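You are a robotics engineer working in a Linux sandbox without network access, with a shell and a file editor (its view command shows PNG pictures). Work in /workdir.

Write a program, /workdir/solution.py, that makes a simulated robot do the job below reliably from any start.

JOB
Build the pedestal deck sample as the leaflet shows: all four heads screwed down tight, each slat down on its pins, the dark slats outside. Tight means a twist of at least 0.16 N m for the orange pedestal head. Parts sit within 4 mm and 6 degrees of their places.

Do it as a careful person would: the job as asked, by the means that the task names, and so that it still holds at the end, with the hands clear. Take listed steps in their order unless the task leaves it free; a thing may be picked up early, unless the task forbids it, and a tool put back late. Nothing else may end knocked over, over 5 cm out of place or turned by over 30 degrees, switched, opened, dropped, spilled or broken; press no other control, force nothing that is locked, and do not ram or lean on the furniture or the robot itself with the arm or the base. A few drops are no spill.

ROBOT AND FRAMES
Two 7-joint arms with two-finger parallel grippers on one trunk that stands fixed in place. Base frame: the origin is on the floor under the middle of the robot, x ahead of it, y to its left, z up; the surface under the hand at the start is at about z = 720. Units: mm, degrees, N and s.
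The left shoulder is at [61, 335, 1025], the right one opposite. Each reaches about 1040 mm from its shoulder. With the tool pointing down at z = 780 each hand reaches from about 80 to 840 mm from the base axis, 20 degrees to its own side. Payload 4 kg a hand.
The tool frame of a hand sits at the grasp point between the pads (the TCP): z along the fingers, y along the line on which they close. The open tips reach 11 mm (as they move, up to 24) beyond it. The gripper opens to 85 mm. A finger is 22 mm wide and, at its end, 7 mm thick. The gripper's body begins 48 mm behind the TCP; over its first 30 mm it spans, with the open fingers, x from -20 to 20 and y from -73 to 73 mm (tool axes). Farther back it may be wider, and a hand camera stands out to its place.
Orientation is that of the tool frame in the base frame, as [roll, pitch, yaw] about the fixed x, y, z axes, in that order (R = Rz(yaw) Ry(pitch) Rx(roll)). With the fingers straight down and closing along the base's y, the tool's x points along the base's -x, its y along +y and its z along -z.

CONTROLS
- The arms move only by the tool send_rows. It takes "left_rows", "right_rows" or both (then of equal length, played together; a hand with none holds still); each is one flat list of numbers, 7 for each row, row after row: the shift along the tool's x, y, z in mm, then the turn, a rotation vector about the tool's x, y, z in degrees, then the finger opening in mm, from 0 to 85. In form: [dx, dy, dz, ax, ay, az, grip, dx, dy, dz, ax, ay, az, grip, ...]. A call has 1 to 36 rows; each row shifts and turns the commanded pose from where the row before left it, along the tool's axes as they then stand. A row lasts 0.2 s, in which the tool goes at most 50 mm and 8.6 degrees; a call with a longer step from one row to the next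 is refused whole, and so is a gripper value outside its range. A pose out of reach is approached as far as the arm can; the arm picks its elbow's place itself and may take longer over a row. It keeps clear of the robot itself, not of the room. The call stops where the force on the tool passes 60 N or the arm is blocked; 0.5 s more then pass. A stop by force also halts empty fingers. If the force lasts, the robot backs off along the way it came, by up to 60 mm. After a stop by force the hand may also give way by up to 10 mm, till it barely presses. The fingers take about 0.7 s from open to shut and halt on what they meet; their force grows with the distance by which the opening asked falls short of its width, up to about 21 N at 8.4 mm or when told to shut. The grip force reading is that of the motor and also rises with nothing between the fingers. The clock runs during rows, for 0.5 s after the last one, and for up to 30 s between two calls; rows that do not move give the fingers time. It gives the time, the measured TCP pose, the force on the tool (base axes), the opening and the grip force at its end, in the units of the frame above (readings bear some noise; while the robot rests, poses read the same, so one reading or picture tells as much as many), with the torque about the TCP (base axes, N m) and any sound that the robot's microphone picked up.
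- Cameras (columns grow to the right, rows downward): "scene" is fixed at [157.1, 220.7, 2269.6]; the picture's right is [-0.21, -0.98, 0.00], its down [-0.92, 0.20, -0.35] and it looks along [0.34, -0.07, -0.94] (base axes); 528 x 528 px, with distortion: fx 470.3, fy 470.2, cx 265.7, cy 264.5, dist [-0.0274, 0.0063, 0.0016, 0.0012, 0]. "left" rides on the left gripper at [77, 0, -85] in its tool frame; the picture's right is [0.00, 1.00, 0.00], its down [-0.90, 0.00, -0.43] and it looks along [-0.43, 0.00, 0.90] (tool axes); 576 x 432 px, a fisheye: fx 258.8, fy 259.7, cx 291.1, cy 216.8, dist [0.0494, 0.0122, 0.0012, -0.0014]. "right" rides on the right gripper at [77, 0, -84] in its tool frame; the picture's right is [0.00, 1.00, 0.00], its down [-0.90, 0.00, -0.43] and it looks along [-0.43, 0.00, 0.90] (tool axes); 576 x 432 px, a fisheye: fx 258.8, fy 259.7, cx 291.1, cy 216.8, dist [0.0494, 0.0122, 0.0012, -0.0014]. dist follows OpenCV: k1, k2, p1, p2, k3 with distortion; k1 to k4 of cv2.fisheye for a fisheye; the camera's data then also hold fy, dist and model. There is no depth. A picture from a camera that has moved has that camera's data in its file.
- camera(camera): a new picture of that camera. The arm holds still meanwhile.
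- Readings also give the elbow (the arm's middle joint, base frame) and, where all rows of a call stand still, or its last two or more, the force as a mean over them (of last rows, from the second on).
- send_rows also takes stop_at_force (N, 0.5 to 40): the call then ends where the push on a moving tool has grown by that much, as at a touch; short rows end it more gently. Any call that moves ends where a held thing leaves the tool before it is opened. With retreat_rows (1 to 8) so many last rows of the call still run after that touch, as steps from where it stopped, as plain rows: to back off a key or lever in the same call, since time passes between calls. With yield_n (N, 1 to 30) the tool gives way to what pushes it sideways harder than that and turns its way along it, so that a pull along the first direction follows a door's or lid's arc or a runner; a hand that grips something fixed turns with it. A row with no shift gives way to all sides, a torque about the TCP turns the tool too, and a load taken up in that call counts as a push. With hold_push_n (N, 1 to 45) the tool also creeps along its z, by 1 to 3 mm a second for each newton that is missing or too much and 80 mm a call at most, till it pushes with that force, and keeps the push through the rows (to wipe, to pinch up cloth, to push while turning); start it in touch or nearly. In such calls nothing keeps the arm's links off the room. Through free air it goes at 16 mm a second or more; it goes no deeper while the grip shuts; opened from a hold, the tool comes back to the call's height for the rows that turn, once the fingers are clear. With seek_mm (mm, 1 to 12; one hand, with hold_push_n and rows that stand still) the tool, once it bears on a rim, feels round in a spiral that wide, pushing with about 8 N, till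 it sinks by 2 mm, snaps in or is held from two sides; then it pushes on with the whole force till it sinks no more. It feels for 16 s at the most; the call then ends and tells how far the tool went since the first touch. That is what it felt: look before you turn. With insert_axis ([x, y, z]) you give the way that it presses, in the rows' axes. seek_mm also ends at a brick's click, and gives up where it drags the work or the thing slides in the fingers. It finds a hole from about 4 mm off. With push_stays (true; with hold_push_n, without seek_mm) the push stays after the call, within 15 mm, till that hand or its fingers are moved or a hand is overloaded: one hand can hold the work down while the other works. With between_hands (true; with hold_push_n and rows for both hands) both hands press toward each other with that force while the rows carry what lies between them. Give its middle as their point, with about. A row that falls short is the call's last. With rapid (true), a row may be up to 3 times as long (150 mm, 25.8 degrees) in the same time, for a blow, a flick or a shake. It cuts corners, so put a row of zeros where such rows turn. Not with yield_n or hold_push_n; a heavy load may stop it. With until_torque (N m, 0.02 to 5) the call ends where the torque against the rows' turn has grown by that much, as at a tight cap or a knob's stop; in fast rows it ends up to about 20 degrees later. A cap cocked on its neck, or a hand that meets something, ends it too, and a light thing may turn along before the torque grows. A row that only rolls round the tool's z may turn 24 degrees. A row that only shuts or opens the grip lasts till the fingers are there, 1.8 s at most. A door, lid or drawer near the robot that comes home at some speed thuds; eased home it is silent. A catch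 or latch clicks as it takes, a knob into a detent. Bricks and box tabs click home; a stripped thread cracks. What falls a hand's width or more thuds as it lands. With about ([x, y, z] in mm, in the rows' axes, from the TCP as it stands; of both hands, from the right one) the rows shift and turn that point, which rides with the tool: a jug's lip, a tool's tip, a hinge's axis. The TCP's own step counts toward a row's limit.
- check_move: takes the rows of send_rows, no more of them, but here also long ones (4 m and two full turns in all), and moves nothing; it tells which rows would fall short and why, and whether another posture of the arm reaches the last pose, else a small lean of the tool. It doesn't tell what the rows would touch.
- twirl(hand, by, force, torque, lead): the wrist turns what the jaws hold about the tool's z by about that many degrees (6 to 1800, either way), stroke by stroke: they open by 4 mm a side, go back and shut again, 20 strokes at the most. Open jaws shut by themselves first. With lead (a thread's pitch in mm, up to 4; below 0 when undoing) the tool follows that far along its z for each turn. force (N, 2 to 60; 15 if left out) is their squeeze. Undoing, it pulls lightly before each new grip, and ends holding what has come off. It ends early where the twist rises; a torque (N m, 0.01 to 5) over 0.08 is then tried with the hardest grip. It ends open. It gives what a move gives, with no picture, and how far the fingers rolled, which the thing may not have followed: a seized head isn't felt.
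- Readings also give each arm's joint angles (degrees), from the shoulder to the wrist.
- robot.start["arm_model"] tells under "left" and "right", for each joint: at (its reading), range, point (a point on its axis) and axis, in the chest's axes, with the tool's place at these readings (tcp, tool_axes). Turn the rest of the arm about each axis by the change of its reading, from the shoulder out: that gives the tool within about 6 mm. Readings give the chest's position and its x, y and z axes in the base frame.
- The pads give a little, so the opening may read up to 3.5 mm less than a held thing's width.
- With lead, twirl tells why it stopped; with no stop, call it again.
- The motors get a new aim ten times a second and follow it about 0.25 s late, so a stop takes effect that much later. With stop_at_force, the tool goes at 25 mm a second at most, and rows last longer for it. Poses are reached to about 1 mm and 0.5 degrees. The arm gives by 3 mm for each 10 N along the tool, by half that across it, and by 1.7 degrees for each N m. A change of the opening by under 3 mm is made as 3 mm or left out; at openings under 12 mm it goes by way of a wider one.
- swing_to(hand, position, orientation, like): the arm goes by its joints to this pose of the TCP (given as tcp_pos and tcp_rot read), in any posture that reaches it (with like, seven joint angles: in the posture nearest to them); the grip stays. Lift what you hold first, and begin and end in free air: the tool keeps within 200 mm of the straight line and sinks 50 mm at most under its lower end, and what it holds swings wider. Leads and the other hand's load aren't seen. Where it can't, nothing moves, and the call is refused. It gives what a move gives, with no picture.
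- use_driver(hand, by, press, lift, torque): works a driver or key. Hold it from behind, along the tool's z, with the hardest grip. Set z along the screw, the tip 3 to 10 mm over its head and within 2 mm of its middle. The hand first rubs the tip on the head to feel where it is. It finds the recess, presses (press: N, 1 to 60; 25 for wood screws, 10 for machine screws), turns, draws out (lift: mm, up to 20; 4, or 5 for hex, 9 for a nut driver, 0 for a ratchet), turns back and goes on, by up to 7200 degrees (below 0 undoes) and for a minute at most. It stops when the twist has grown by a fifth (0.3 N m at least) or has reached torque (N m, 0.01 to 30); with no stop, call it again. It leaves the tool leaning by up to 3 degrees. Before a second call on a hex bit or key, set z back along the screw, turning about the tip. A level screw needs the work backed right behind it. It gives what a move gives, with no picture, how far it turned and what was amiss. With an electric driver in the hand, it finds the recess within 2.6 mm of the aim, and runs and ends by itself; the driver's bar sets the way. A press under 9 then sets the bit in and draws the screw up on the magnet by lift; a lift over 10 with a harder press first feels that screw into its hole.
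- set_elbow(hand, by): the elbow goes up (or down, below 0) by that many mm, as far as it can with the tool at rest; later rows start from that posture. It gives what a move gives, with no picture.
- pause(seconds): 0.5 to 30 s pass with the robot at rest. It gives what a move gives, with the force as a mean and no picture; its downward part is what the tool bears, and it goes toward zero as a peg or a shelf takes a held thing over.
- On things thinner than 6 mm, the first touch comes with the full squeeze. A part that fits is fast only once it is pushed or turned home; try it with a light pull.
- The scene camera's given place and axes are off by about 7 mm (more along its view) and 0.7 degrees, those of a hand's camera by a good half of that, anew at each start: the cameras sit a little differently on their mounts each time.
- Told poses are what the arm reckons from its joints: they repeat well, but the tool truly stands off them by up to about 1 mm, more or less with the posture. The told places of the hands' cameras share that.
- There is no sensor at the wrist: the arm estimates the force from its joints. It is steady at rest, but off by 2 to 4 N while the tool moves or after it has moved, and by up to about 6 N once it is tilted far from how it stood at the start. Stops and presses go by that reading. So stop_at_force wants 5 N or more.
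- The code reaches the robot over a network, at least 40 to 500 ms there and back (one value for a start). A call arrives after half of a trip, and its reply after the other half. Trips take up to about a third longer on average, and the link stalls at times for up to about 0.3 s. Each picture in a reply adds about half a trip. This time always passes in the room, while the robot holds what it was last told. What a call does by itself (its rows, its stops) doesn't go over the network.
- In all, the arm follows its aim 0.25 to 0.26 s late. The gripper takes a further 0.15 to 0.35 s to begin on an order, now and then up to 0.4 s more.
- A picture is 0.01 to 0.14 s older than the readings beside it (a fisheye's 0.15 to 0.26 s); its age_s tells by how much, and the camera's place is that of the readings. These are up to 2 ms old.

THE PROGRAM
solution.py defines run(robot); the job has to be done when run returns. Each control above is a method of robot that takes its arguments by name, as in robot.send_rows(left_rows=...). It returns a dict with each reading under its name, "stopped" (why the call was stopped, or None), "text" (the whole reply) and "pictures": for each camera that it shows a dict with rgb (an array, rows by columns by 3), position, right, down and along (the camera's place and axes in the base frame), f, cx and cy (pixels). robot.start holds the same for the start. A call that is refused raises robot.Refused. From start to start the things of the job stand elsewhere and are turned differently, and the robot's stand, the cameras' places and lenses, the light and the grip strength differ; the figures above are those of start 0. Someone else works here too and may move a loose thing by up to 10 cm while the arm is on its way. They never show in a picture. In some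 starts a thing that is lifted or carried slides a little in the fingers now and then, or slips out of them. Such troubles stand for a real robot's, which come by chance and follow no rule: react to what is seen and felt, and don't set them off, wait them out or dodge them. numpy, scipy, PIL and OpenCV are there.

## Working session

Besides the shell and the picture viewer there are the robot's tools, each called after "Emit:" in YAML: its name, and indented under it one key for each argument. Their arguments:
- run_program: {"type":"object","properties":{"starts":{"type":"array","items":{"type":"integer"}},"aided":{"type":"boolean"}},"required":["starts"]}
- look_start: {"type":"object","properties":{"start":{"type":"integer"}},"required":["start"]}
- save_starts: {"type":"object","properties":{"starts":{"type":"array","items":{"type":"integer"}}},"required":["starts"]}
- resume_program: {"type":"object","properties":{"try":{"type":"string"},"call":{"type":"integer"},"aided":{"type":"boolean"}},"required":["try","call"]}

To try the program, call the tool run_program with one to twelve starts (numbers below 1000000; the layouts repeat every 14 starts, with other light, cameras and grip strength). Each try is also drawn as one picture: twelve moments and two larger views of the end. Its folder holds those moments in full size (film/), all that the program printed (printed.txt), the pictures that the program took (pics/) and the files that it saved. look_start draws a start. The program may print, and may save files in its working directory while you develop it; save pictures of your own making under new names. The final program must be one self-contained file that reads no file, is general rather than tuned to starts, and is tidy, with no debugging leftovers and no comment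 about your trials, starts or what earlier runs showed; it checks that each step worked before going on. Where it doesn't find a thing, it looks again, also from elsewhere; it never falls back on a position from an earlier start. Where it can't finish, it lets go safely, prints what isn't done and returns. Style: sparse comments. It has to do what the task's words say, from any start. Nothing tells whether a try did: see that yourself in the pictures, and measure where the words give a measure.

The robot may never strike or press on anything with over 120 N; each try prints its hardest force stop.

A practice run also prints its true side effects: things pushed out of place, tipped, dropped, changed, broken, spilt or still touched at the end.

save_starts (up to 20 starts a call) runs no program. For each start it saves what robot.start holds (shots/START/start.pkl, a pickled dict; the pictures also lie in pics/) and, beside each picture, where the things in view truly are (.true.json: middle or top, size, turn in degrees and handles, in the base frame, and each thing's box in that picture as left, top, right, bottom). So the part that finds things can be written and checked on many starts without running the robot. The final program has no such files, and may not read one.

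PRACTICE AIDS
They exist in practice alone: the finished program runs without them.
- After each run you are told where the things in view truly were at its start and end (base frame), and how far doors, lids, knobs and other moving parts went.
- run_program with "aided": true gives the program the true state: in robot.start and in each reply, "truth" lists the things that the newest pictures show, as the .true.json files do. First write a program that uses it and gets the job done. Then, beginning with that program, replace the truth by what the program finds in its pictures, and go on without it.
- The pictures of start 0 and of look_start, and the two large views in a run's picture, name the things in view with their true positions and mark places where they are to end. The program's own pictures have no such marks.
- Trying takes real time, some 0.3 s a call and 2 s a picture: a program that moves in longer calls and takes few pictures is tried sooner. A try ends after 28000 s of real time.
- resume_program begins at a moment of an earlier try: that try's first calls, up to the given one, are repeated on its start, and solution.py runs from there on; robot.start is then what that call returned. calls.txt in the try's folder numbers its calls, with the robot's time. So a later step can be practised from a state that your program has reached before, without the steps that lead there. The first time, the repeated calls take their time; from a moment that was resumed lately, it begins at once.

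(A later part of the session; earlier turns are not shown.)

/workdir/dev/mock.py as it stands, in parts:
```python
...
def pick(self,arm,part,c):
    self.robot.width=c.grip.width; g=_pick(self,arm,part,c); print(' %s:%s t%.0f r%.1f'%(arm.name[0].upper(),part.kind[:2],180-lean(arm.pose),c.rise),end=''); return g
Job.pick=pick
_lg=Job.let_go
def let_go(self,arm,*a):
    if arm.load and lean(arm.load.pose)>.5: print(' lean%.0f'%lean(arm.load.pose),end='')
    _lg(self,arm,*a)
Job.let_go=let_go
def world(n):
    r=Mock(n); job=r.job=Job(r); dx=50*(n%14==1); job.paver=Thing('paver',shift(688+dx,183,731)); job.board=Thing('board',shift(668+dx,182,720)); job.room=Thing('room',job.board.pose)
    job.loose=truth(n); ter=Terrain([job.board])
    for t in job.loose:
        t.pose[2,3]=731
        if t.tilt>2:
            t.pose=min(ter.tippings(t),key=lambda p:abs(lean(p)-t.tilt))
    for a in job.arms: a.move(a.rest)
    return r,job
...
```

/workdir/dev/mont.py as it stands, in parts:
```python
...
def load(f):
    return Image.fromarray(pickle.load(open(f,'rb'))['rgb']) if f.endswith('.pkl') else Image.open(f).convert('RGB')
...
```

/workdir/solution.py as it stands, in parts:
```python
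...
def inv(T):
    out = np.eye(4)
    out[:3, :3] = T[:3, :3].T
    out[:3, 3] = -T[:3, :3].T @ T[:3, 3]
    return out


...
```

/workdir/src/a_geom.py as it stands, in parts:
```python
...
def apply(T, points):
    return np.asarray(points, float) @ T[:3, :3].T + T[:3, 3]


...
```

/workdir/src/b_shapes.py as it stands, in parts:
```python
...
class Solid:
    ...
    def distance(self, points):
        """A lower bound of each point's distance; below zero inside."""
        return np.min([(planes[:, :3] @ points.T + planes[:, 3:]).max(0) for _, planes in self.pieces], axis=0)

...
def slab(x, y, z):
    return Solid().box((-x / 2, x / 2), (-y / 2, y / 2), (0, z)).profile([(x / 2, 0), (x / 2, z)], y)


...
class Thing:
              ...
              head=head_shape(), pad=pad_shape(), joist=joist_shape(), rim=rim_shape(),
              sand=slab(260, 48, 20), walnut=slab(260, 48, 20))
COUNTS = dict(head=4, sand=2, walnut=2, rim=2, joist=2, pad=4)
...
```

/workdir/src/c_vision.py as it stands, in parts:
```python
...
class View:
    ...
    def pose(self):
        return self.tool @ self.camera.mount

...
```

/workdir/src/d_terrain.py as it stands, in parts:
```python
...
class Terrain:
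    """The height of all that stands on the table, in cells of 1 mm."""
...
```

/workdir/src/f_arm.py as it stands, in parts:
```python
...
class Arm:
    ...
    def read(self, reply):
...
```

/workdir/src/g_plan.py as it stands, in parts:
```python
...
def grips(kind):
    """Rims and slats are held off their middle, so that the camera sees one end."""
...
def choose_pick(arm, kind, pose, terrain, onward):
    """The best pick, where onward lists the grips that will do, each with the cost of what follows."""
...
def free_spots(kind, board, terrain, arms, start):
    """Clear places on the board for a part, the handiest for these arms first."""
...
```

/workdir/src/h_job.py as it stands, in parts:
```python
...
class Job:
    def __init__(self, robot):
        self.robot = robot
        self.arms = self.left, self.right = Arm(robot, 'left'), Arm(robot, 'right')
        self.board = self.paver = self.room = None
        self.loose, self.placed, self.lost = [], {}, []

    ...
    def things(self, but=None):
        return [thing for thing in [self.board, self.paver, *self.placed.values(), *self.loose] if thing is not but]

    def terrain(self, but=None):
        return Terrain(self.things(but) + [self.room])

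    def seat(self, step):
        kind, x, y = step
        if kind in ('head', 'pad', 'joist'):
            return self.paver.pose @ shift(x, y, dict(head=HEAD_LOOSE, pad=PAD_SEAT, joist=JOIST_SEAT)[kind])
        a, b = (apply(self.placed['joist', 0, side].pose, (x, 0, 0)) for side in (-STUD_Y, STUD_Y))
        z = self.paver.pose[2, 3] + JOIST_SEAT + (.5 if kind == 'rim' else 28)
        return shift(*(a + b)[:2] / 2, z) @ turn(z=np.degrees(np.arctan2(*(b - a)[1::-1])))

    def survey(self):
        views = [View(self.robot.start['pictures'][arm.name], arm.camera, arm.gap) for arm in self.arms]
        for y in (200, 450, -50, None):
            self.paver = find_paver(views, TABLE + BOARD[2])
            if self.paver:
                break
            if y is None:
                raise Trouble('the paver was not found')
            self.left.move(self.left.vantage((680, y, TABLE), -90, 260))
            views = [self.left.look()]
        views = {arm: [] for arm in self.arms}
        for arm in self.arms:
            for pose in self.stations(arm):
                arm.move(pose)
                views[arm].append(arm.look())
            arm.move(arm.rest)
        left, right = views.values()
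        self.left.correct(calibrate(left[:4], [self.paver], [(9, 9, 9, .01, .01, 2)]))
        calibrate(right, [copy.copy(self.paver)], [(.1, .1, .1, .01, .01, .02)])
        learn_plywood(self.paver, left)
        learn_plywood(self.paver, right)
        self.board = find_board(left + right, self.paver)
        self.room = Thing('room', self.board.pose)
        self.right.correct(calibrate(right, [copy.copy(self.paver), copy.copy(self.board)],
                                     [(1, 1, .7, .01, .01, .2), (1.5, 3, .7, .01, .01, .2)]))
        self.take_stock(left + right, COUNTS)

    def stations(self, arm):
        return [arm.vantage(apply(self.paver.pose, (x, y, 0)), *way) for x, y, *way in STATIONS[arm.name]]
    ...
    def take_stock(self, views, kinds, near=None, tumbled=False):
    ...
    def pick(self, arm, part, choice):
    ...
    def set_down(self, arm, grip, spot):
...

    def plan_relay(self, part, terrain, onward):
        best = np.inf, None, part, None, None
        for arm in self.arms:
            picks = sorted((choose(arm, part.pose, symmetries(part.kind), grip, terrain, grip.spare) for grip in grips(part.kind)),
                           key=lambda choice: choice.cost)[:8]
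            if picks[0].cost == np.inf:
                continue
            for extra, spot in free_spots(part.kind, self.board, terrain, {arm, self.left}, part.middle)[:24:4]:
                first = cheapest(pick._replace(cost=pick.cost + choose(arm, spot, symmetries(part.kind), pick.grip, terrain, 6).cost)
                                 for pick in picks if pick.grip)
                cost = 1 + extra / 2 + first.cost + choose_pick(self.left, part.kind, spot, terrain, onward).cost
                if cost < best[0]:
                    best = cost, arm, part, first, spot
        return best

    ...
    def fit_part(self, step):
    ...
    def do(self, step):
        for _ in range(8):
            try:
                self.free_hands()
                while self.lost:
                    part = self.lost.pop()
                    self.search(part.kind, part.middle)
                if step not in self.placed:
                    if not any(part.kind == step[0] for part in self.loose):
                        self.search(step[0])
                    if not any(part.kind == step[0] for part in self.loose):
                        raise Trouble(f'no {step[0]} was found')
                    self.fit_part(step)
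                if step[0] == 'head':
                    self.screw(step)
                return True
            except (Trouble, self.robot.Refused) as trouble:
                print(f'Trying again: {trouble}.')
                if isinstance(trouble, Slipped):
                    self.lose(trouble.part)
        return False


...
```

```bash
cd /workdir && python3 - <<'E'
s=open('src/h_job.py').read()
s=s.replace('''    def plan_relay(''','''    def make_room(self, step):
        """Moves aside the parts that the hand could hardly get at once this step is done."""
        kind, x, y = step
        deck, coming = Thing('deck', self.paver.pose), Thing(kind, self.seat(step))
        for part in list(self.loose):
            if deck.solid.distance(apply(inv(deck.pose), [part.middle]))[0] < 110:
                others, any_grip = self.things(part) + [self.room], [(0, grip) for grip in grips(part.kind)]
                now, then = (choose_pick(self.left, part.kind, part.pose, Terrain(others + more), any_grip).cost
                             for more in ([], [coming]))
                if then > now + 1.6 and (part.kind != kind or sum(other.kind == kind for other in self.loose) > 1):
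                    cost, arm, _, choice, spot = self.plan_relay(part, self.terrain(part), any_grip)
                    if cost < np.inf:
                        self.set_down(arm, self.pick(arm, part, choice), spot)

    def plan_relay(''').replace("        kind, x, y = step\n        deck,","        kind = step[0]\n        deck,")
s=s.replace('''        best = np.inf, None, part, None, None
''','''        best = np.inf, None, part, None, None
        later = Terrain(self.things(part) + self.racks + [self.room, Thing('deck', self.paver.pose)])
''')
s=s.replace("free_spots(part.kind, self.board, terrain, {arm, self.left}, part.middle)[:24:4]","free_spots(part.kind, self.board, later, {arm, self.left}, part.middle)[:36:5]").replace("choose_pick(self.left, part.kind, spot, terrain, onward)","choose_pick(self.left, part.kind, spot, later, onward)")
s=s.replace("return Terrain(self.things(but) + [self.room])","return Terrain(self.things(but) + self.racks + [self.room])")
s=s.replace("self.loose, self.placed, self.lost = [], {}, []","self.loose, self.placed, self.lost, self.racks = [], {}, [], []")
s=s.replace("        self.take_stock(left + right, COUNTS)\n","        self.take_stock(left + right, COUNTS)\n        self.racks = [Thing('rack', part.pose) for part in self.loose if part.kind == 'rim']\n")
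s=s.replace("                    self.fit_part(step)\n","                    self.make_room(step)\n                    self.fit_part(step)\n")
open('src/h_job.py','w').write(s)
s=open('src/b_shapes.py').read()
s=s.replace("walnut=slab(260, 48, 20))","walnut=slab(260, 48, 20), rack=slab(120, 36, 12), deck=slab(254, 260, 112))")
open('src/b_shapes.py','w').write(s)
s=open('dev/mock.py').read()
s=s.replace("    for a in job.arms: a.move","    job.racks=[Thing('rack',p.pose) for p in job.loose if p.kind=='rim']\n    for a in job.arms: a.move")
s=s.replace("    _lg(self,arm,*a)","    if arm.load and arm.load.pose[2,3]<740: print('>(%.0f,%.0f)'%tuple(arm.load.pose[:2,3]),end='')\n    _lg(self,arm,*a)").replace("' %s:%s t%.0f r%.1f'","' %s%s%.0f/%.0f'")
open('dev/mock.py','w').write(s)
E
(python3 dev/mock.py 0 1 2 3 4 5 6 > /tmp/a 2>&1 & python3 dev/mock.py 7 8 9 10 11 12 13 > /tmp/b 2>&1; wait; cat /tmp/a /tmp/b | uniq | sed 's#/0##g')
```

```text
0 Lhe15 Rhe0>(557,-234) Lhe8 Rhe7>(668,-143) Lhe15 Rhe14>(668,-143) Lhe15 Lpa0/1 Rpa0/1>(594,-143) Lpa0/2 Rpa0/1>(594,-143) Lpa0/2 Lpa28/2 Ljo0 Ljo7 Lri15 lean6 Lri8 Lwa0>(594,-35) Lsa0 Lsa0 Lwa0 lean1 Lwa0 | clock 805 pics 86 reach 727 roll 120 cpu 12
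1 Lhe8 Lhe11 Lhe12 Lhe22 Rpa0/1>(644,-143) Lpa7/3 Rpa0/1>(644,-143) Lpa15/3 Rpa15/3>(607,-143) Lpa0/2 Rpa11/4>(644,-143) Lpa7/3 Ljo15/2 Ljo15 Lri15 lean14 Lri22 Lsa15 Lwa7>(644,-35) Lsa0 Lwa0 lean10 Lwa0 | clock 842 pics 83 reach 727 roll 120 cpu 12
2 Lhe0 Lhe8 Lhe23 Rhe0>(576,-143) Lhe0 Lpa15/3 Rpa0/1>(594,-143) Lpa8/2 Rpa8/3>(594,-143) Lpa0/2 Rpa7/3>(594,-143) Lpa0/2 Ljo0 Ljo8 Lri15 lean6 Lri7 Lwa0>(594,-35) Lsa0 Lsa0 Lwa0 lean1 Lwa0 | clock 776 pics 83 reach 727 roll 120 cpu 9
3 Lhe0 Lhe15 Lhe23 Lhe22 Rpa0/1>(594,-143) Lpa0/2 Rpa0/1>(594,-143) Lpa0/2 Rpa8/3>(594,-143) Lpa0/2 Rpa8/3>(594,-143) Lpa0/2 Ljo0 Ljo7 Lri15 lean6 Lri8 Lwa0>(594,-35) Lsa0 Lsa0 Lwa0 lean1 Lwa0 | clock 777 pics 83 reach 727 roll 120 cpu 12
4 Lhe15 Rhe0>(631,-71) Lhe8 Rhe0>(631,-71) Lhe0 Rhe15>(631,-71) Lhe0 Lpa0/1 Rpa0/1>(594,-125) Lpa0/2 Rpa0/1>(594,-125) Lpa0/2 Rpa16>(631,-71) Lpa0/2 Ljo8 Ljo0/5 Lri15 lean6 Lri7 Lwa0>(594,-35) Lsa0 Lsa0 Lwa0 lean1 Lwa0 | clock 823 pics 89 reach 727 roll 120 cpu 11
5 Lhe15 Lhe23 Rhe0>(631,-143) Lhe8 Rhe14>(631,-143) Lhe7 Lpa0/1 Lpa15/3 Rpa0/1>(594,-143) Lpa0/2 Rpa0/1>(594,-143) Lpa0/2 Ljo7 Ljo8 Lri15 lean6 Lri7 Lsa0 Lwa0>(668,616) Lsa0 Lwa0 lean1 Lwa0 | clock 772 pics 83 reach 727 roll 120 cpu 10
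6 Lhe0 Lhe8 Lhe15 Rhe0>(594,-143) Lhe8 Rpa0/1>(594,-143) Lpa0/2 Rpa0/1>(594,-143) Lpa0/2 Rpa10>(594,-143) Lpa0/2 Rpa23>(594,-143) Lpa0/2 Ljo0 Ljo8 Lri15 lean6 Lri7 Lwa0>(594,-35) Lsa0 Lsa0 Lwa0 lean1 Lwa0 | clock 802 pics 86 reach 727 roll 120 cpu 10
7 Lhe0 Lhe15 Rhe0>(594,-143) Lhe8 Rhe7>(594,-143) Lhe8 Rpa0/1>(557,-161) Lpa0/2 Rpa0/1>(594,-143) Lpa0/2 Rpa0/1>(594,-143) Lpa0/2 Rpa7/2>(594,-143) Lpa0/2 Ljo0 Ljo7 Lri15 lean6 Lri7 Lwa0>(594,-35) Lsa0 Lsa0 Lwa0 lean1 Lwa0 | clock 823 pics 89 reach 727 roll 120 cpu 14
8 Lhe0 Lhe7 Lhe22 Lhe23 Rpa0/1>(594,-143) Lpa0/2 Rpa0/1>(594,-143) Lpa0/2 Rpa7/3>(594,-143) Lpa0/2 Rpa7/3>(594,-143) Lpa0/2 Ljo0 Ljo7 Lri15 lean6 Lri8 Lwa0>(594,-35) Lsa0 Lsa0 Lwa0 lean1 Lwa0 | clock 777 pics 83 reach 727 roll 120 cpu 12
9 Lhe0 Lhe15 Lhe23 Rhe0>(594,-143) Lhe8 Lpa15/3 Rpa0/1>(594,-143) Lpa8/2 Rpa7/3>(594,-143) Lpa0/2 Rpa33/1>(594,-143) Lpa0/2 Ljo8 Ljo23 Lri15 lean6 Lri7 Lwa0>(594,-35) Lsa0 Lsa0 Lwa0 lean1 Lwa0 | clock 780 pics 83 reach 727 roll 120 cpu 9
10 Lhe0 Lhe15 Rhe0>(594,-143) Lhe8 Rhe8>(594,-143) Lhe8 Lpa7/3 Rpa0/1>(594,-143) Lpa7/2 Rpa0/1>(594,-143) Lpa0/2 Rpa11/5>(594,-143) Lpa0/2 Ljo0 Ljo8 Lri15 lean6 Lri7 Lwa0>(594,-35) Lsa0 Lsa0 Lwa0 lean1 Lwa0 | clock 802 pics 86 reach 727 roll 120 cpu 11
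11 Lhe0 Lhe15 Lhe22 Rhe8>(594,-143) Lhe8 Rpa0/1>(594,-143) Lpa0/2 Rpa0/1>(594,-143) Lpa0/2 Rpa8/3>(594,-143) Lpa0/2 Rpa10>(594,-143) Lpa0/2 Ljo0 Ljo7 Lri15 lean6 Lri7 Lwa0>(594,-35) Lsa0 Lsa0 Lwa0 lean1 Lwa0 | clock 801 pics 86 reach 727 roll 120 cpu 11
12 Lhe0 Lhe8 Lhe23 Lhe22 Rpa0/1>(594,-143) Lpa0/2 Rpa0/1>(594,-143) Lpa0/2 Rpa7/2>(594,-143) Lpa0/2 Rpa22/1>(594,-143) Lpa0/2 Ljo7 Ljo25 Lri15 lean6 Lri7 Lwa0>(594,-35) Lsa0 Lsa0 Lwa0 lean1 Lwa0 | clock 777 pics 83 reach 727 roll 120 cpu 11
13 Lhe0 Lhe8 Rhe0>(594,-143) Lhe8 Rhe15>(594,-143) Lhe8 Lpa0/1 Rpa0/1>(594,-143) Lpa0/2 Rpa17/2>(594,-143) Lpa0/2 Rpa32/1>(594,-143) Lpa0/2 Ljo8 Ljo8 Lri15 lean6 Lwa15>(594,-125) Lri7 Lsa0 Lsa0 Lwa0 lean1 Lwa0 | clock 807 pics 86 reach 727 roll 123 cpu 10
```

```bash
cd /workdir; ls; ls src dev; wc -l src/*; cat dev/build.sh; cat src/a_geom.py src/b_shapes.py
```

```text
dbg.txt
dev
pics
runs
shots
solution.py
src
start0
dev:
base0.py
build.sh
cal0.py
cal1.py
cal2.py
cal3.py
cal4.py
cal5.py
cam.py
col.py
col2.py
col3.py
col4.py
colacc.pkl
h.py
lay.py
mock.py
mont.py
mount2L.npy
old
ortho.py
t1.py
t2.py
t3.py
worlds.pkl

src:
a_geom.py
b_shapes.py
c_vision.py
d_terrain.py
e_find.py
f_arm.py
g_plan.py
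h_job.py
z_debug.py
  101 src/a_geom.py
  195 src/b_shapes.py
  215 src/c_vision.py
   59 src/d_terrain.py
  144 src/e_find.py
  135 src/f_arm.py
   91 src/g_plan.py
  446 src/h_job.py
   32 src/z_debug.py
 1418 total
cd /workdir; if [ "$1" = final ]; then cat src/[a-y]_*.py > solution.py; else cat src/[a-z]_*.py > solution.py; fi; python3 -c "import solution" ; wc -l solution.py
"""Builds the pedestal deck sample. Lengths are in mm, angles in degrees, poses are 4 x 4 matrices."""
import collections
import copy
import functools
import itertools

import cv2
import numpy as np
from scipy.spatial import ConvexHull, cKDTree
from scipy.spatial.transform import Rotation

UP = np.array([0., 0., 1.])
DOWN = np.diag([1., -1., -1., 1.])


class Trouble(Exception):
    """A step did not work."""


class Slipped(Trouble):
    def __init__(self, part):
        super().__init__(f'a {part.kind} left the fingers')
        self.part = part


# ---------------------------------------------------------------- poses

def shift(x=0., y=0., z=0.):
    T = np.eye(4)
    T[:3, 3] = x, y, z
    return T


def turn(x=0., y=0., z=0.):
    T = np.eye(4)
    T[:3, :3] = cv2.Rodrigues(np.radians([float(x), float(y), float(z)]))[0]
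    return T


def nudge(v):
    return shift(*v[:3]) @ turn(*v[3:6])


def inv(T):
    out = np.eye(4)
    out[:3, :3] = T[:3, :3].T
    out[:3, 3] = -T[:3, :3].T @ T[:3, 3]
    return out


def apply(T, points):
    return np.asarray(points, float) @ T[:3, :3].T + T[:3, 3]


def rotvec(T):
    return Rotation.from_matrix(T[:3, :3]).as_rotvec(degrees=True)


def about(point, T):
    return shift(*point) @ T @ shift(*-np.asarray(point, float))


def unit(v):
    return v / (np.linalg.norm(v, axis=-1, keepdims=True) + 1e-12)


def wrap(angle, period=360.):
    return (angle + period / 2) % period - period / 2


def swing(axis):
    """The level rotation vector that takes the vertical to this axis."""
    return unit(np.cross(UP, axis)) * np.degrees(np.arccos(np.clip(axis[2], -1, 1)))


def heading(T):
    return np.degrees(np.arctan2(T[1, 0], T[0, 0]))


def lean(T):
    return np.degrees(np.arccos(np.clip(T[2, 2], -1, 1)))


def apart(A, B):
    return np.linalg.norm(A[:3, 3] - B[:3, 3])


def spread(low, high, step):
    n = max(1, int(round((high - low) / step)))
    return low + (np.arange(n) + .5) * (high - low) / n


def grid(*axes):
    return np.stack(np.meshgrid(*axes, indexing='ij'), -1).reshape(-1, len(axes)).astype(float)


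def ring(radius, z, n, x=0., y=0.):
    a = (np.arange(n) + .5) * 2 * np.pi / n
    return np.c_[x + radius * np.cos(a), y + radius * np.sin(a), np.full(n, float(z))]


# ---------------------------------------------------------------- shapes

def faces(corners):
    return np.unique(ConvexHull(corners).equations.round(4), axis=0).astype(np.float32)


def pierced(planes, eye, rays, margin):
    rate = planes[:, :3] @ rays.T + np.float32(1e-9)
    t = (margin - planes[:, :3] @ eye - planes[:, 3]).astype(np.float32)[:, None] / rate
    return np.where(rate < 0, t, 0).max(0) < np.where(rate > 0, t, 1).min(0).clip(max=1)


class Solid:
    """Convex pieces, which hide and collide, and points on edges, which are matched in pictures."""

    def __init__(self):
        self.pieces, self.rounds = [], []
        self.points, self.tangents = np.zeros((0, 3)), np.zeros((0, 3))

    def piece(self, corners):
        self.pieces.append((np.array(corners, float), faces(corners)))
        self.corners = np.vstack([c for c, _ in self.pieces])
        self.low, self.high = self.corners.min(0), self.corners.max(0)
        self.bounds = faces(grid(*zip(self.low, self.high)))
        return self

    def box(self, x, y, z):
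        return self.piece(grid(x, y, z))

    def mark(self, points, tangents):
        self.points = np.vstack([self.points, points])
        self.tangents = np.vstack([self.tangents, np.broadcast_to(unit(tangents), points.shape)])
        return self

    def line(self, a, b, step):
        a, b = np.array(a, float), np.array(b, float)
        return self.mark(a + spread(0, 1, step / np.linalg.norm(b - a))[:, None] * (b - a), b - a)

    def circle(self, radius, z, x=0., y=0.):
        points = ring(radius, z, int(12 + 1.3 * radius), x, y)
        return self.mark(points, np.cross(UP, points - [x, y, z]))

    def profile(self, half, width):
        """Edges of a bar along x whose side view is the given half outline and its mirror image."""
        outline = half + [(-x, z) for x, z in half[::-1]]
        near, far = ([(x, y, z) for x, z in outline] for y in (-width / 2, width / 2))
        for i in range(len(outline)):
            for a, b in ((near[i - 1], near[i]), (far[i - 1], far[i]), (near[i], far[i])):
                self.line(a, b, 6. if np.linalg.norm(np.subtract(a, b)) > 60 else 2.)
        return self

    def lathe(self, profile, x=0., y=0., sides=16):
        for (r0, z0), (r1, z1) in zip(profile, profile[1:]):
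            self.rounds += [(x, y, r0 + s * (r1 - r0), z0 + s * (z1 - z0), (r0 - r1) / (z1 - z0))
                            for s in spread(0, 1, 2.5 / (z1 - z0))]
        return self.piece(np.vstack([ring(r, z, sides, x, y) for r, z in profile]))

    def edges(self, eye):
        """Edge points and their tangents, with the contours of round pieces as seen from eye."""
        if not self.rounds:
            return self.points, self.tangents
        x, y, r, z, slope = np.array(self.rounds * 2).T
        cos = (r - slope * (eye[2] - z)) / np.hypot(eye[0] - x, eye[1] - y)
        a = np.arctan2(eye[1] - y, eye[0] - x) + np.arccos(np.clip(cos, -1, 1)) * np.repeat([1, -1], len(self.rounds))
        points = np.c_[x + r * np.cos(a), y + r * np.sin(a), z]
        tangents = unit(np.c_[-slope * np.cos(a), -slope * np.sin(a), np.ones(len(a))])
        real = np.abs(cos) < 1
        return np.vstack([self.points, points[real]]), np.vstack([self.tangents, tangents[real]])

    def hides(self, eye, points, margin):
        """Which of the lines from eye to the points pass through the solid."""
        rays = (points - eye).astype(np.float32)
        hidden = pierced(self.bounds, eye, rays, margin)
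        if hidden.any():
            hidden[hidden] = np.any([pierced(planes, eye, rays[hidden], margin) for _, planes in self.pieces], axis=0)
        return hidden

    def distance(self, points):
        """A lower bound of each point's distance; below zero inside."""
        return np.min([(planes[:, :3] @ points.T + planes[:, 3:]).max(0) for _, planes in self.pieces], axis=0)

    @functools.lru_cache(None)
    def filling(self, step):
        points = grid(*(spread(a, b, step) for a, b in zip(self.low, self.high)))
        return points[self.distance(points) < -1]

    @functools.lru_cache(None)
    def skin(self, step):
        """Points all over the surface."""
        points = []
        for corners, _ in self.pieces:
            for triangle in corners[ConvexHull(corners).simplices]:
                n = int(np.linalg.norm(triangle - np.roll(triangle, 1, 0), axis=1).max() / step) + 1
                points += [np.array([i, j, n - i - j]) @ triangle / n for i in range(n + 1) for j in range(n + 1 - i)]
        points = np.vstack([self.corners, points])
        return points[np.unique(np.round(points / step), axis=0, return_index=True)[1]]


# Each thing's origin is the middle of its underside; a bar's x runs along its length.
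STUD_X, STUD_Y = 52., 85.
PINS = (-78., -26., 26., 78.)
SLOT = 114.
BOARD = np.array([309.5, 1136., 11.])


def slab(x, y, z):
    return Solid().box((-x / 2, x / 2), (-y / 2, y / 2), (0, z)).profile([(x / 2, 0), (x / 2, z)], y)


def paver_shape():
    s = slab(229.5, 269.5, 12)
    for x, y in grid((-STUD_X, STUD_X), (-STUD_Y, STUD_Y)):
        for profile in ([(42, 12), (42, 15), (27, 21)], [(27, 21), (27, 24)], [(18.3, 24), (18.3, 42), (15.5, 46)]):
            s.lathe(profile, x, y)
        s.circle(42, 12, x, y).circle(42, 15, x, y).circle(15.5, 46, x, y)
    return s


def head_shape():
    s = Solid().lathe([(26.5, 0), (26.5, 31)], sides=24).lathe([(5, 31), (5, 47), (2.5, 52)], sides=8)
    return s.circle(26.5, 0).circle(26.5, 31)


def pad_shape():
    s = Solid().lathe([(24, 0), (24, 8)], sides=24)
    return s.circle(24, 0).circle(24, 8).circle(5.7, 0).circle(5.7, 8)


def joist_shape():
    s = Solid().box((-127, 127), (-15, 15), (0, 13)).box((-107, 107), (-15, 15), (0, 28))
    for side in (-1, 1):
        s.box((side * 121, side * 127), (-15, 15), (0, 28)).circle(5.75, 0, side * STUD_X).circle(5.75, 28, side * STUD_X)
    for x in PINS:
        s.lathe([(4, 28), (4, 34), (1.5, 38)], x, sides=8).circle(4, 28, x)
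    return s.profile([(127, 0), (127, 28), (121, 28), (121, 13), (107, 13), (107, 28)], 30)


def rim_shape():
    s = Solid().box((-130, 130), (-6, 6), (12.5, 47))
    for x in ((-130, -101), (-69, 69), (101, 130)):
        s.box(x, (-6, 6), (0, 47))
    return s.profile([(69, 0), (69, 12.5), (101, 12.5), (101, 0), (130, 0), (130, 47)], 12)


def surroundings():
    """Room kept free round the board: the next bench and what stands on it, the leaflet, the walls."""
    s = Solid().box((-400, 400), (-900, -640), (0, 142)).box((-330, 400), (-900, -695), (0, 335))
    s.piece([(x, y, z) for y in (165, 600) for x, z in ((172, 0), (172, 10), (322, 272), (400, 272), (400, 0))])
    return s.box((-400, 400), (648, 800), (0, 700)).box((375, 450), (-900, 800), (0, 700))


def tip(gap):
    """How far the finger tips reach beyond the TCP."""
    return float(np.interp(gap, (12, 30, 48, 54, 70, 85), (24.3, 23.3, 21., 19.9, 16.2, 11.2)))


@functools.lru_cache(None)
def hand_shape(gap):
    """The fingers, and the rest of the gripper."""
    fingers, body, h, t = Solid(), Solid(), gap / 2, tip(gap)
    for side in (-1, 1):
        for solid, half, outline in (
                (fingers, 11, [(h, t), (h + 7.5, t), (h + 14, t - 22), (h + 14, t - 38), (h, t - 38)]),
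                (body, 19.5, [(h + 1, t - 37), (h + 14, t - 37), (h + 14, t - 48), (20, -80), (5, -74)]),
                (body, 14, [(h + 8, t - 35), (h + 31, t - 40), (h + 33, t - 48), (68, -88), (40, -88)])):
            solid.piece([(x, side * y, z) for x in (-half, half) for y, z in outline])
    return fingers, body.piece(np.vstack([grid((-19, 19), (-20, 20), (-48,)), ring(40, -72, 8), ring(40, -100, 8)]))


def open_finger_edges():
    s, back, front, end = Solid().box((-1, 1), (-1, 1), (-60, -58)), -10.3, 9.1, 10.5
    for inner, outer in ((42.7, 50.9), (-42.3, -50.5)):
        s.line((back, inner, end - 32), (back, inner, end - 1), 1.5)
        s.line((back + 1, inner, end), (front - 1, inner, end), 1.5)
        s.line((front, inner * 1.02, end), (front, outer * .98, end), .4)
        s.line((front, outer, end - 1), (front, outer, end - 7), 1)
    return s


class Thing:
    def __init__(self, kind, pose):
        self.kind, self.solid, self.pose = kind, SHAPES[kind], pose

    @property
    def middle(self):
        return apply(self.pose, self.solid.filling(4.).mean(0))


SHAPES = dict(board=slab(*BOARD), room=surroundings(), paver=paver_shape(), fingers=open_finger_edges(),
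              head=head_shape(), pad=pad_shape(), joist=joist_shape(), rim=rim_shape(),
              sand=slab(260, 48, 20), walnut=slab(260, 48, 20), rack=slab(120, 36, 12), deck=slab(254, 260, 112))
COUNTS = dict(head=4, sand=2, walnut=2, rim=2, joist=2, pad=4)
DISCS = ('head', 'pad')
```

```bash
cd /workdir; cat src/c_vision.py src/d_terrain.py
```

```text
# ---------------------------------------------------------------- pictures

# Each material from glare to shade, as log red/green, log green/blue and log green, less those of the plywood.
TINTS = dict(board=[(-.02, -.04, .25), (.03, .04, -.3), (.09, .1, -.9), (.11, .14, -1.3)],
             table=[(.22, -.29, -.6), (.46, -.19, -1.03), (.58, -.12, -1.5), (.55, .05, -2.)],
             head=[(.3, -.05, -.15), (.5, .4, -.54), (.62, .9, -.92), (.8, 1.3, -1.4), (.62, .6, -1.5)],
             pad=[(-.18, -.36, -.8), (-.14, -.31, -1.15), (-.09, -.22, -1.5), (0, -.1, -2.4)],
             joist=[(-.24, -.43, .7), (-.12, -.28, -.15), (-.09, -.22, -.65), (-.01, -.11, -.64)],
             rim=[(-.13, -.21, .5), (-.1, -.16, .03), (-.07, -.12, -.45), (-.04, -.06, -.7)],
             sand=[(.06, -.02, .1), (.12, .11, -.33), (.16, .21, -.63), (.33, .58, -1.83)],
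             walnut=[(-.01, -.25, -.6), (.12, -.05, -1.08), (.19, .11, -1.52), (.36, .35, -2.35)])
TINT_LOW, TINT_STEP, TINT_BINS = np.array([-.5, -.7, -3.2]), np.array([.02, .03, .15]), np.array([75, 75, 30])


@functools.lru_cache(None)
def tint_odds():
    bins, likeness = TINT_LOW + (grid(*map(np.arange, TINT_BINS)) + .5) * TINT_STEP, {}
    for kind, knots in TINTS.items():
        scale = np.array([.025, .04, .25]) * (2 if kind == 'head' else 1)
        curve = np.vstack([np.linspace(a, b, 12) for a, b in zip(knots, knots[1:])])
        likeness[kind] = (1 + cKDTree(curve / scale).query(bins / scale)[0] ** 2 / 4) ** -4
    total = sum(likeness.values()) + .001
    return {kind: (value / total).astype(np.float32) for kind, value in likeness.items()}


def camera_pose(picture):
    T = shift(*picture['position'])
    axes = np.array([picture['right'], picture['down'], picture['along']]).T
    T[:3, :3] = Rotation.from_matrix(axes).as_matrix()
    return T


class Camera:
    """A hand's fisheye. Calibration corrects its mount on the tool and finds how plywood looks to it."""

    def __init__(self, picture, tool):
        self.told = inv(tool) @ camera_pose(picture)
        self.mount = self.told.copy()
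        self.focal = np.array([picture['f'], picture['fy']])
        self.centre = np.array([picture['cx'], picture['cy']])
        self.bend = [*picture['dist'][::-1], 1.]
        self.plywood = np.zeros(3)

    def pixels(self, points):
        r = np.hypot(points[..., 0], points[..., 1]) + 1e-9
        angle = np.minimum(np.arctan2(r, points[..., 2]), 1.6)
        return self.centre + self.focal * points[..., :2] * (angle * np.polyval(self.bend, angle ** 2) / r)[..., None]


def sample(image, pixels):
    flat = pixels.reshape(-1, 2).astype(np.float32)
    block = np.resize(flat, (len(flat) // 512 + 1, 512, 2))
    values = cv2.remap(image, block, None, cv2.INTER_LINEAR, borderMode=cv2.BORDER_REPLICATE)
    return values.reshape(-1, *image.shape[2:])[:len(flat)].reshape(pixels.shape[:-1] + image.shape[2:])


class View:
    def __init__(self, picture, camera, gap):
        self.camera, self.tool = camera, camera_pose(picture) @ inv(camera.told)
        rgb = cv2.GaussianBlur(np.asarray(picture['rgb'], np.float32), (0, 0), .7)
        self.image = 2.5 * rgb - 1.5 * rgb.mean(2, keepdims=True)
        self.grain = np.percentile(np.linalg.norm(np.diff(self.image[20:260, 90:-90], axis=0), axis=2), 40)
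        r, g, b = cv2.split(np.log(cv2.GaussianBlur(rgb, (0, 0), .8) + 4))
        self.tints = cv2.merge([r - g, g - b, g])
        free = cv2.circle(np.zeros(g.shape, np.uint8), camera.centre.astype(int).tolist(), int(.52 * g.shape[1]), 1, -1)
        for corners, _ in itertools.chain(*(solid.pieces for solid in hand_shape(round(gap)))):
            outline = camera.pixels(apply(inv(camera.mount), (corners + corners[:, None]).reshape(-1, 3) / 2))
            cv2.fillConvexPoly(free, cv2.convexHull(outline.astype(np.int32)), 0)
        self.free = cv2.erode(free, np.ones((9, 9)), borderValue=0)

    @property
    def pose(self):
        return self.tool @ self.camera.mount

    def pixels(self, points):
        return self.camera.pixels(apply(inv(self.pose), points))

    def looks_like(self, kind, points):
        """How likely the colour seen at each point is that of this kind of thing."""
        bins = (sample(self.tints, self.pixels(points)) - self.camera.plywood - TINT_LOW) / TINT_STEP
        return tint_odds()[kind][np.ravel_multi_index(bins.astype(int).T, TINT_BINS, mode='clip')]

    def shows(self, points, others=()):
        """Which points lie in the picture and are hidden neither by the hand nor by the other things."""
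        seen = sample(self.free, self.pixels(points)) > 0
        for other in others:
            if seen.any():
                back = inv(other.pose)
                seen[seen] = ~other.solid.hides(apply(back, self.pose[:3, 3]), apply(back, points[seen] + 2 * UP), .5)
        return seen


class Outline:
    """The edge points of a thing that a view shows, each with the best edge of the picture within reach."""

    def __init__(self, thing, view, others, reach):
        self.thing, self.view = thing, view
        eye = apply(inv(thing.pose), view.pose[:3, 3])
        points, tangents = thing.solid.edges(eye)
        seen = ~thing.solid.hides(eye, points + .3 * unit(eye - points), -.05)
        seen[seen] = view.shows(apply(thing.pose, points[seen]), [o for o in others if o is not thing])
        self.points, tangents = points[seen], tangents[seen]
        self.across = np.cross(tangents, unit(self.points - eye))
        at = self.pixels(self.points)
        along = unit(self.pixels(self.points + .2 * tangents) - at)
        self.normals = along[:, ::-1] * [-1, 1]
        steps = np.arange(-reach - 1, reach + 1.01, .5)
        line = at[:, None] + steps[:, None] * self.normals[:, None]
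        colours = sum(sample(view.image, line + k * along[:, None]) for k in (-1.2, 0, 1.2)) / 3
        slope = np.linalg.norm(colours[:, 2:] - colours[:, :-2], axis=-1)
        before, here, after, steps = slope[:, :-2], slope[:, 1:-1], slope[:, 2:], steps[2:-2]
        merit = np.sqrt(here) * (here >= before) * (here > after) * np.exp(-2 * (steps / reach) ** 2)
        best = np.arange(len(at)), merit.argmax(1)
        before, here, after, real = before[best], here[best], after[best], merit[best] > 0
        offset = steps[best[1]] + .25 * (before - after) / np.minimum(before - 2 * here + after, -1e-6)
        self.targets = at + self.normals * (offset * real)[:, None]
        self.strength = np.maximum(here * real - view.grain, 0) * np.sqrt(150 / (colours.mean((1, 2)) + 15))
        self.weights = np.minimum(self.strength / 24, 1) * np.linalg.norm(self.across, axis=1)

    def pixels(self, points):
        return self.view.pixels(apply(self.thing.pose, points))

    def misses(self):
        return ((self.pixels(self.points) - self.targets) * self.normals).sum(1)


def fit(pairs, move, sigma, others=(), reaches=(10, 6, 4, 2.5, 2)):
    """Finds the x, of about the size sigma, with which move(x) lays each pair's thing on the edges in its view."""
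    x, prior = np.zeros(len(sigma)), (1.2 / np.array(sigma, float)) ** 2

    def misses(at):
        move(at)
        return np.concatenate([o.misses() for o in outlines])

    for reach in reaches:
        outlines = [Outline(thing, view, others, reach) for thing, view in pairs]
        weights, r, step = np.concatenate([o.weights for o in outlines]), misses(x), np.zeros(len(x))
        J = np.array([misses(x + .01 * e) - r for e in np.eye(len(x))]) * 100
        for scale in reach * np.array([1, .5, .3, .2, .2, .2]):
            w = weights / (1 + ((r + step @ J) / scale) ** 2)
            step = -np.linalg.solve((J * w) @ J.T + np.diag(prior), J @ (w * r) + prior * x)
        x = x + step
        move(x)
    return x


def align(things, views, sigma, others=(), frame=None, **options):
    """Moves the things as one onto their edges; sigma holds for shifts and turns in frame."""
    frame = things[0].pose if frame is None else frame
    starts = [inv(frame) @ thing.pose for thing in things]

    def move(x):
        for thing, start in zip(things, starts):
            thing.pose = frame @ nudge(x) @ start

    return fit(list(itertools.product(things, views)), move, sigma, others, **options)


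def edge_support(thing, views, others=()):
    """The share of the thing's edges that the views confirm, for each of its two level directions."""
    outlines = [Outline(thing, view, others, 2.5) for view in views]
    hits = np.concatenate([np.clip((o.strength - 2) / 8, 0, 1) * np.exp(-(o.misses() / 1.4) ** 4) for o in outlines])
    weights = np.vstack([o.across for o in outlines]) ** 2
    return np.delete(hits @ weights / (weights.sum(0) + 1), np.abs(thing.pose[2, :3]).argmax())


def colour_support(thing, views, others=()):
    points = apply(thing.pose, thing.solid.filling(4.))
    points = points[points[:, 2] >= np.percentile(points[:, 2], 80) - .5]
    odds = np.concatenate([view.looks_like(thing.kind, points[view.shows(points, [o for o in others if o is not thing])])
                           for view in views])
    return odds.sum() / (len(odds) + 2)


def support(thing, views, others=()):
    """From 0 to 1: how well the views bear out that the thing is where it is thought to be."""
    return edge_support(thing, views, others).min() * min(1., colour_support(thing, views, others) / .5)


def best_views(thing, views, count=4):
    points = apply(thing.pose, thing.solid.points[::5])
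    merits = np.array([(view.shows(points) / np.linalg.norm(points - view.pose[:3, 3], axis=1) ** 2).sum() for view in views])
    return [views[i] for i in np.argsort(-merits)[:count] if merits[i] >= .3 * merits.max()]


def calibrate(views, things, sigmas):
    """Corrects a camera's mount by the things and the open fingers. Gives the fingers' offset from the told TCP."""
    camera, fingers, close = views[0].camera, Thing('fingers', np.eye(4)), [copy.copy(view) for view in views]
    for view in close:
        view.tool, view.free = np.eye(4), np.ones_like(view.free)
    mount, places, pairs = camera.mount, [thing.pose for thing in things], [(fingers, view) for view in close]

    def move(x):
        camera.mount, fingers.pose = mount @ nudge(x[:6]), shift(*x[6:9])
        for thing, place, change in zip(things, places, x[9:].reshape(-1, 6)):
            thing.pose = place @ nudge(change)

    fit(pairs, move, [6] * 3 + [.01] * 6, reaches=(20, 14, 8, 4))
    mount = camera.mount
    pairs += [(thing, view) for thing in things for view in best_views(thing, views, 6)]
    fit(pairs, move, np.r_[5, 5, 5, 1, 1, 1, .7, .7, .1, np.ravel(sigmas)], things, (14, 10, 6, 4, 2.5, 2, 2))
    return fingers.pose


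def learn_plywood(paver, views):
    def tints(points):
        return np.vstack([sample(view.tints, view.pixels(points[view.shows(points, [paver])])) for view in views])

    guess = np.median(tints(apply(paver.pose, grid(spread(-100, 100, 5), spread(-130, 130, 5), [12]))), 0) + (.11, .24, .35)
    around = tints(apply(paver.pose, grid(spread(-150, 150, 8), spread(-600, 600, 8), [0])))
    for _ in range(4):
        guess = np.median(np.vstack([guess, around[(np.abs(around - guess) < (.07, .12, .8)).all(1)]]), 0)
    views[0].camera.plywood = guess


# ---------------------------------------------------------------- heights

class Terrain:
    """The height of all that stands on the table, in cells of 1 mm."""
    CORNER, SIZE = np.array([150, -800]), np.array([1050, 1850])

    def __init__(self, things):
        self.table = next(thing.pose[2, 3] for thing in things if thing.kind == 'board')
        heights = np.full(self.SIZE, self.table, np.float32)
        for thing in things:
            pose = shift(*-self.CORNER) @ thing.pose
            for corners, planes in thing.solid.pieces:
                corners, planes = apply(pose, corners), planes @ inv(pose)
                low, high = (np.clip(v, 0, self.SIZE).astype(int) for v in (corners.min(0)[:2], corners.max(0)[:2] + 2))
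                x, y = np.arange(low[0], high[0], dtype=np.float32)[:, None], np.arange(low[1], high[1], dtype=np.float32)
                top = np.zeros(high - low, np.float32)
                if top.size:
                    outline = cv2.convexHull(np.round((corners[:, :2] - low)[:, ::-1] * 16).astype(np.int32))
                    cv2.fillConvexPoly(top, outline, corners[:, 2].max(), shift=4)
                    for a, b, c, d in planes[planes[:, 2] > .2].tolist():
                        np.minimum(top, -(a * x + d + b * y) / c, out=top)
                    window = heights[low[0]:high[0], low[1]:high[1]]
                    np.maximum(window, top, out=window)
        self.maps = {0: heights}

    def under(self, points, margin=0):
        if margin not in self.maps:
            self.maps[margin] = cv2.dilate(self.maps[0], np.ones((2 * margin + 1,) * 2))
        cells = np.clip(points[..., :2] - self.CORNER + .5, 0, self.SIZE - 1).astype(int)
        return self.maps[margin][cells[..., 0], cells[..., 1]]

    def rise(self, poses, points, margin):
        """How far each pose must go up for its points to be clear; below zero where there is room to spare."""
        world = points @ poses[:, :3, :3].transpose(0, 2, 1) + poses[:, None, :3, 3]
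        return (self.under(world, margin) - world[..., 2]).max(1)

    def bears(self, part):
        return self.rise(part.pose[None], part.solid.skin(4.), 0)[0] > -14

    def tippings(self, part):
        """Poses in which the part would rest about here, if it does not stay as it is."""
        poses, middle = [part.pose], apply(inv(part.pose), part.middle)
        for bias in np.vstack([ring(0, 0, 1), apply(turn(z=45), ring(8, 0, 4))]):
            pose = part.pose
            for _ in range(4):
                points, pivot = apply(pose, part.solid.skin(3. if part.kind in DISCS else 6.)), apply(pose, middle)
                planes = ConvexHull(np.c_[(points - pivot)[:, :2], self.under(points) - points[:, 2]]).equations
                planes = planes[planes[:, 2] > .7]
                plane = planes[(-(planes[:, :3] @ bias + planes[:, 3]) / planes[:, 2]).argmin()] if len(planes) else None
                if plane is None:
                    break
                pose = shift(z=-plane[3] / plane[2]) @ about(pivot, turn(*swing(plane[:3]))) @ pose
                if plane[2] > .9999:
                    break
            if all(lean(pose @ inv(other)) > 2.5 or apart(pose, other) > 4 for other in poses):
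                poses.append(pose)
        return poses[1:]
```

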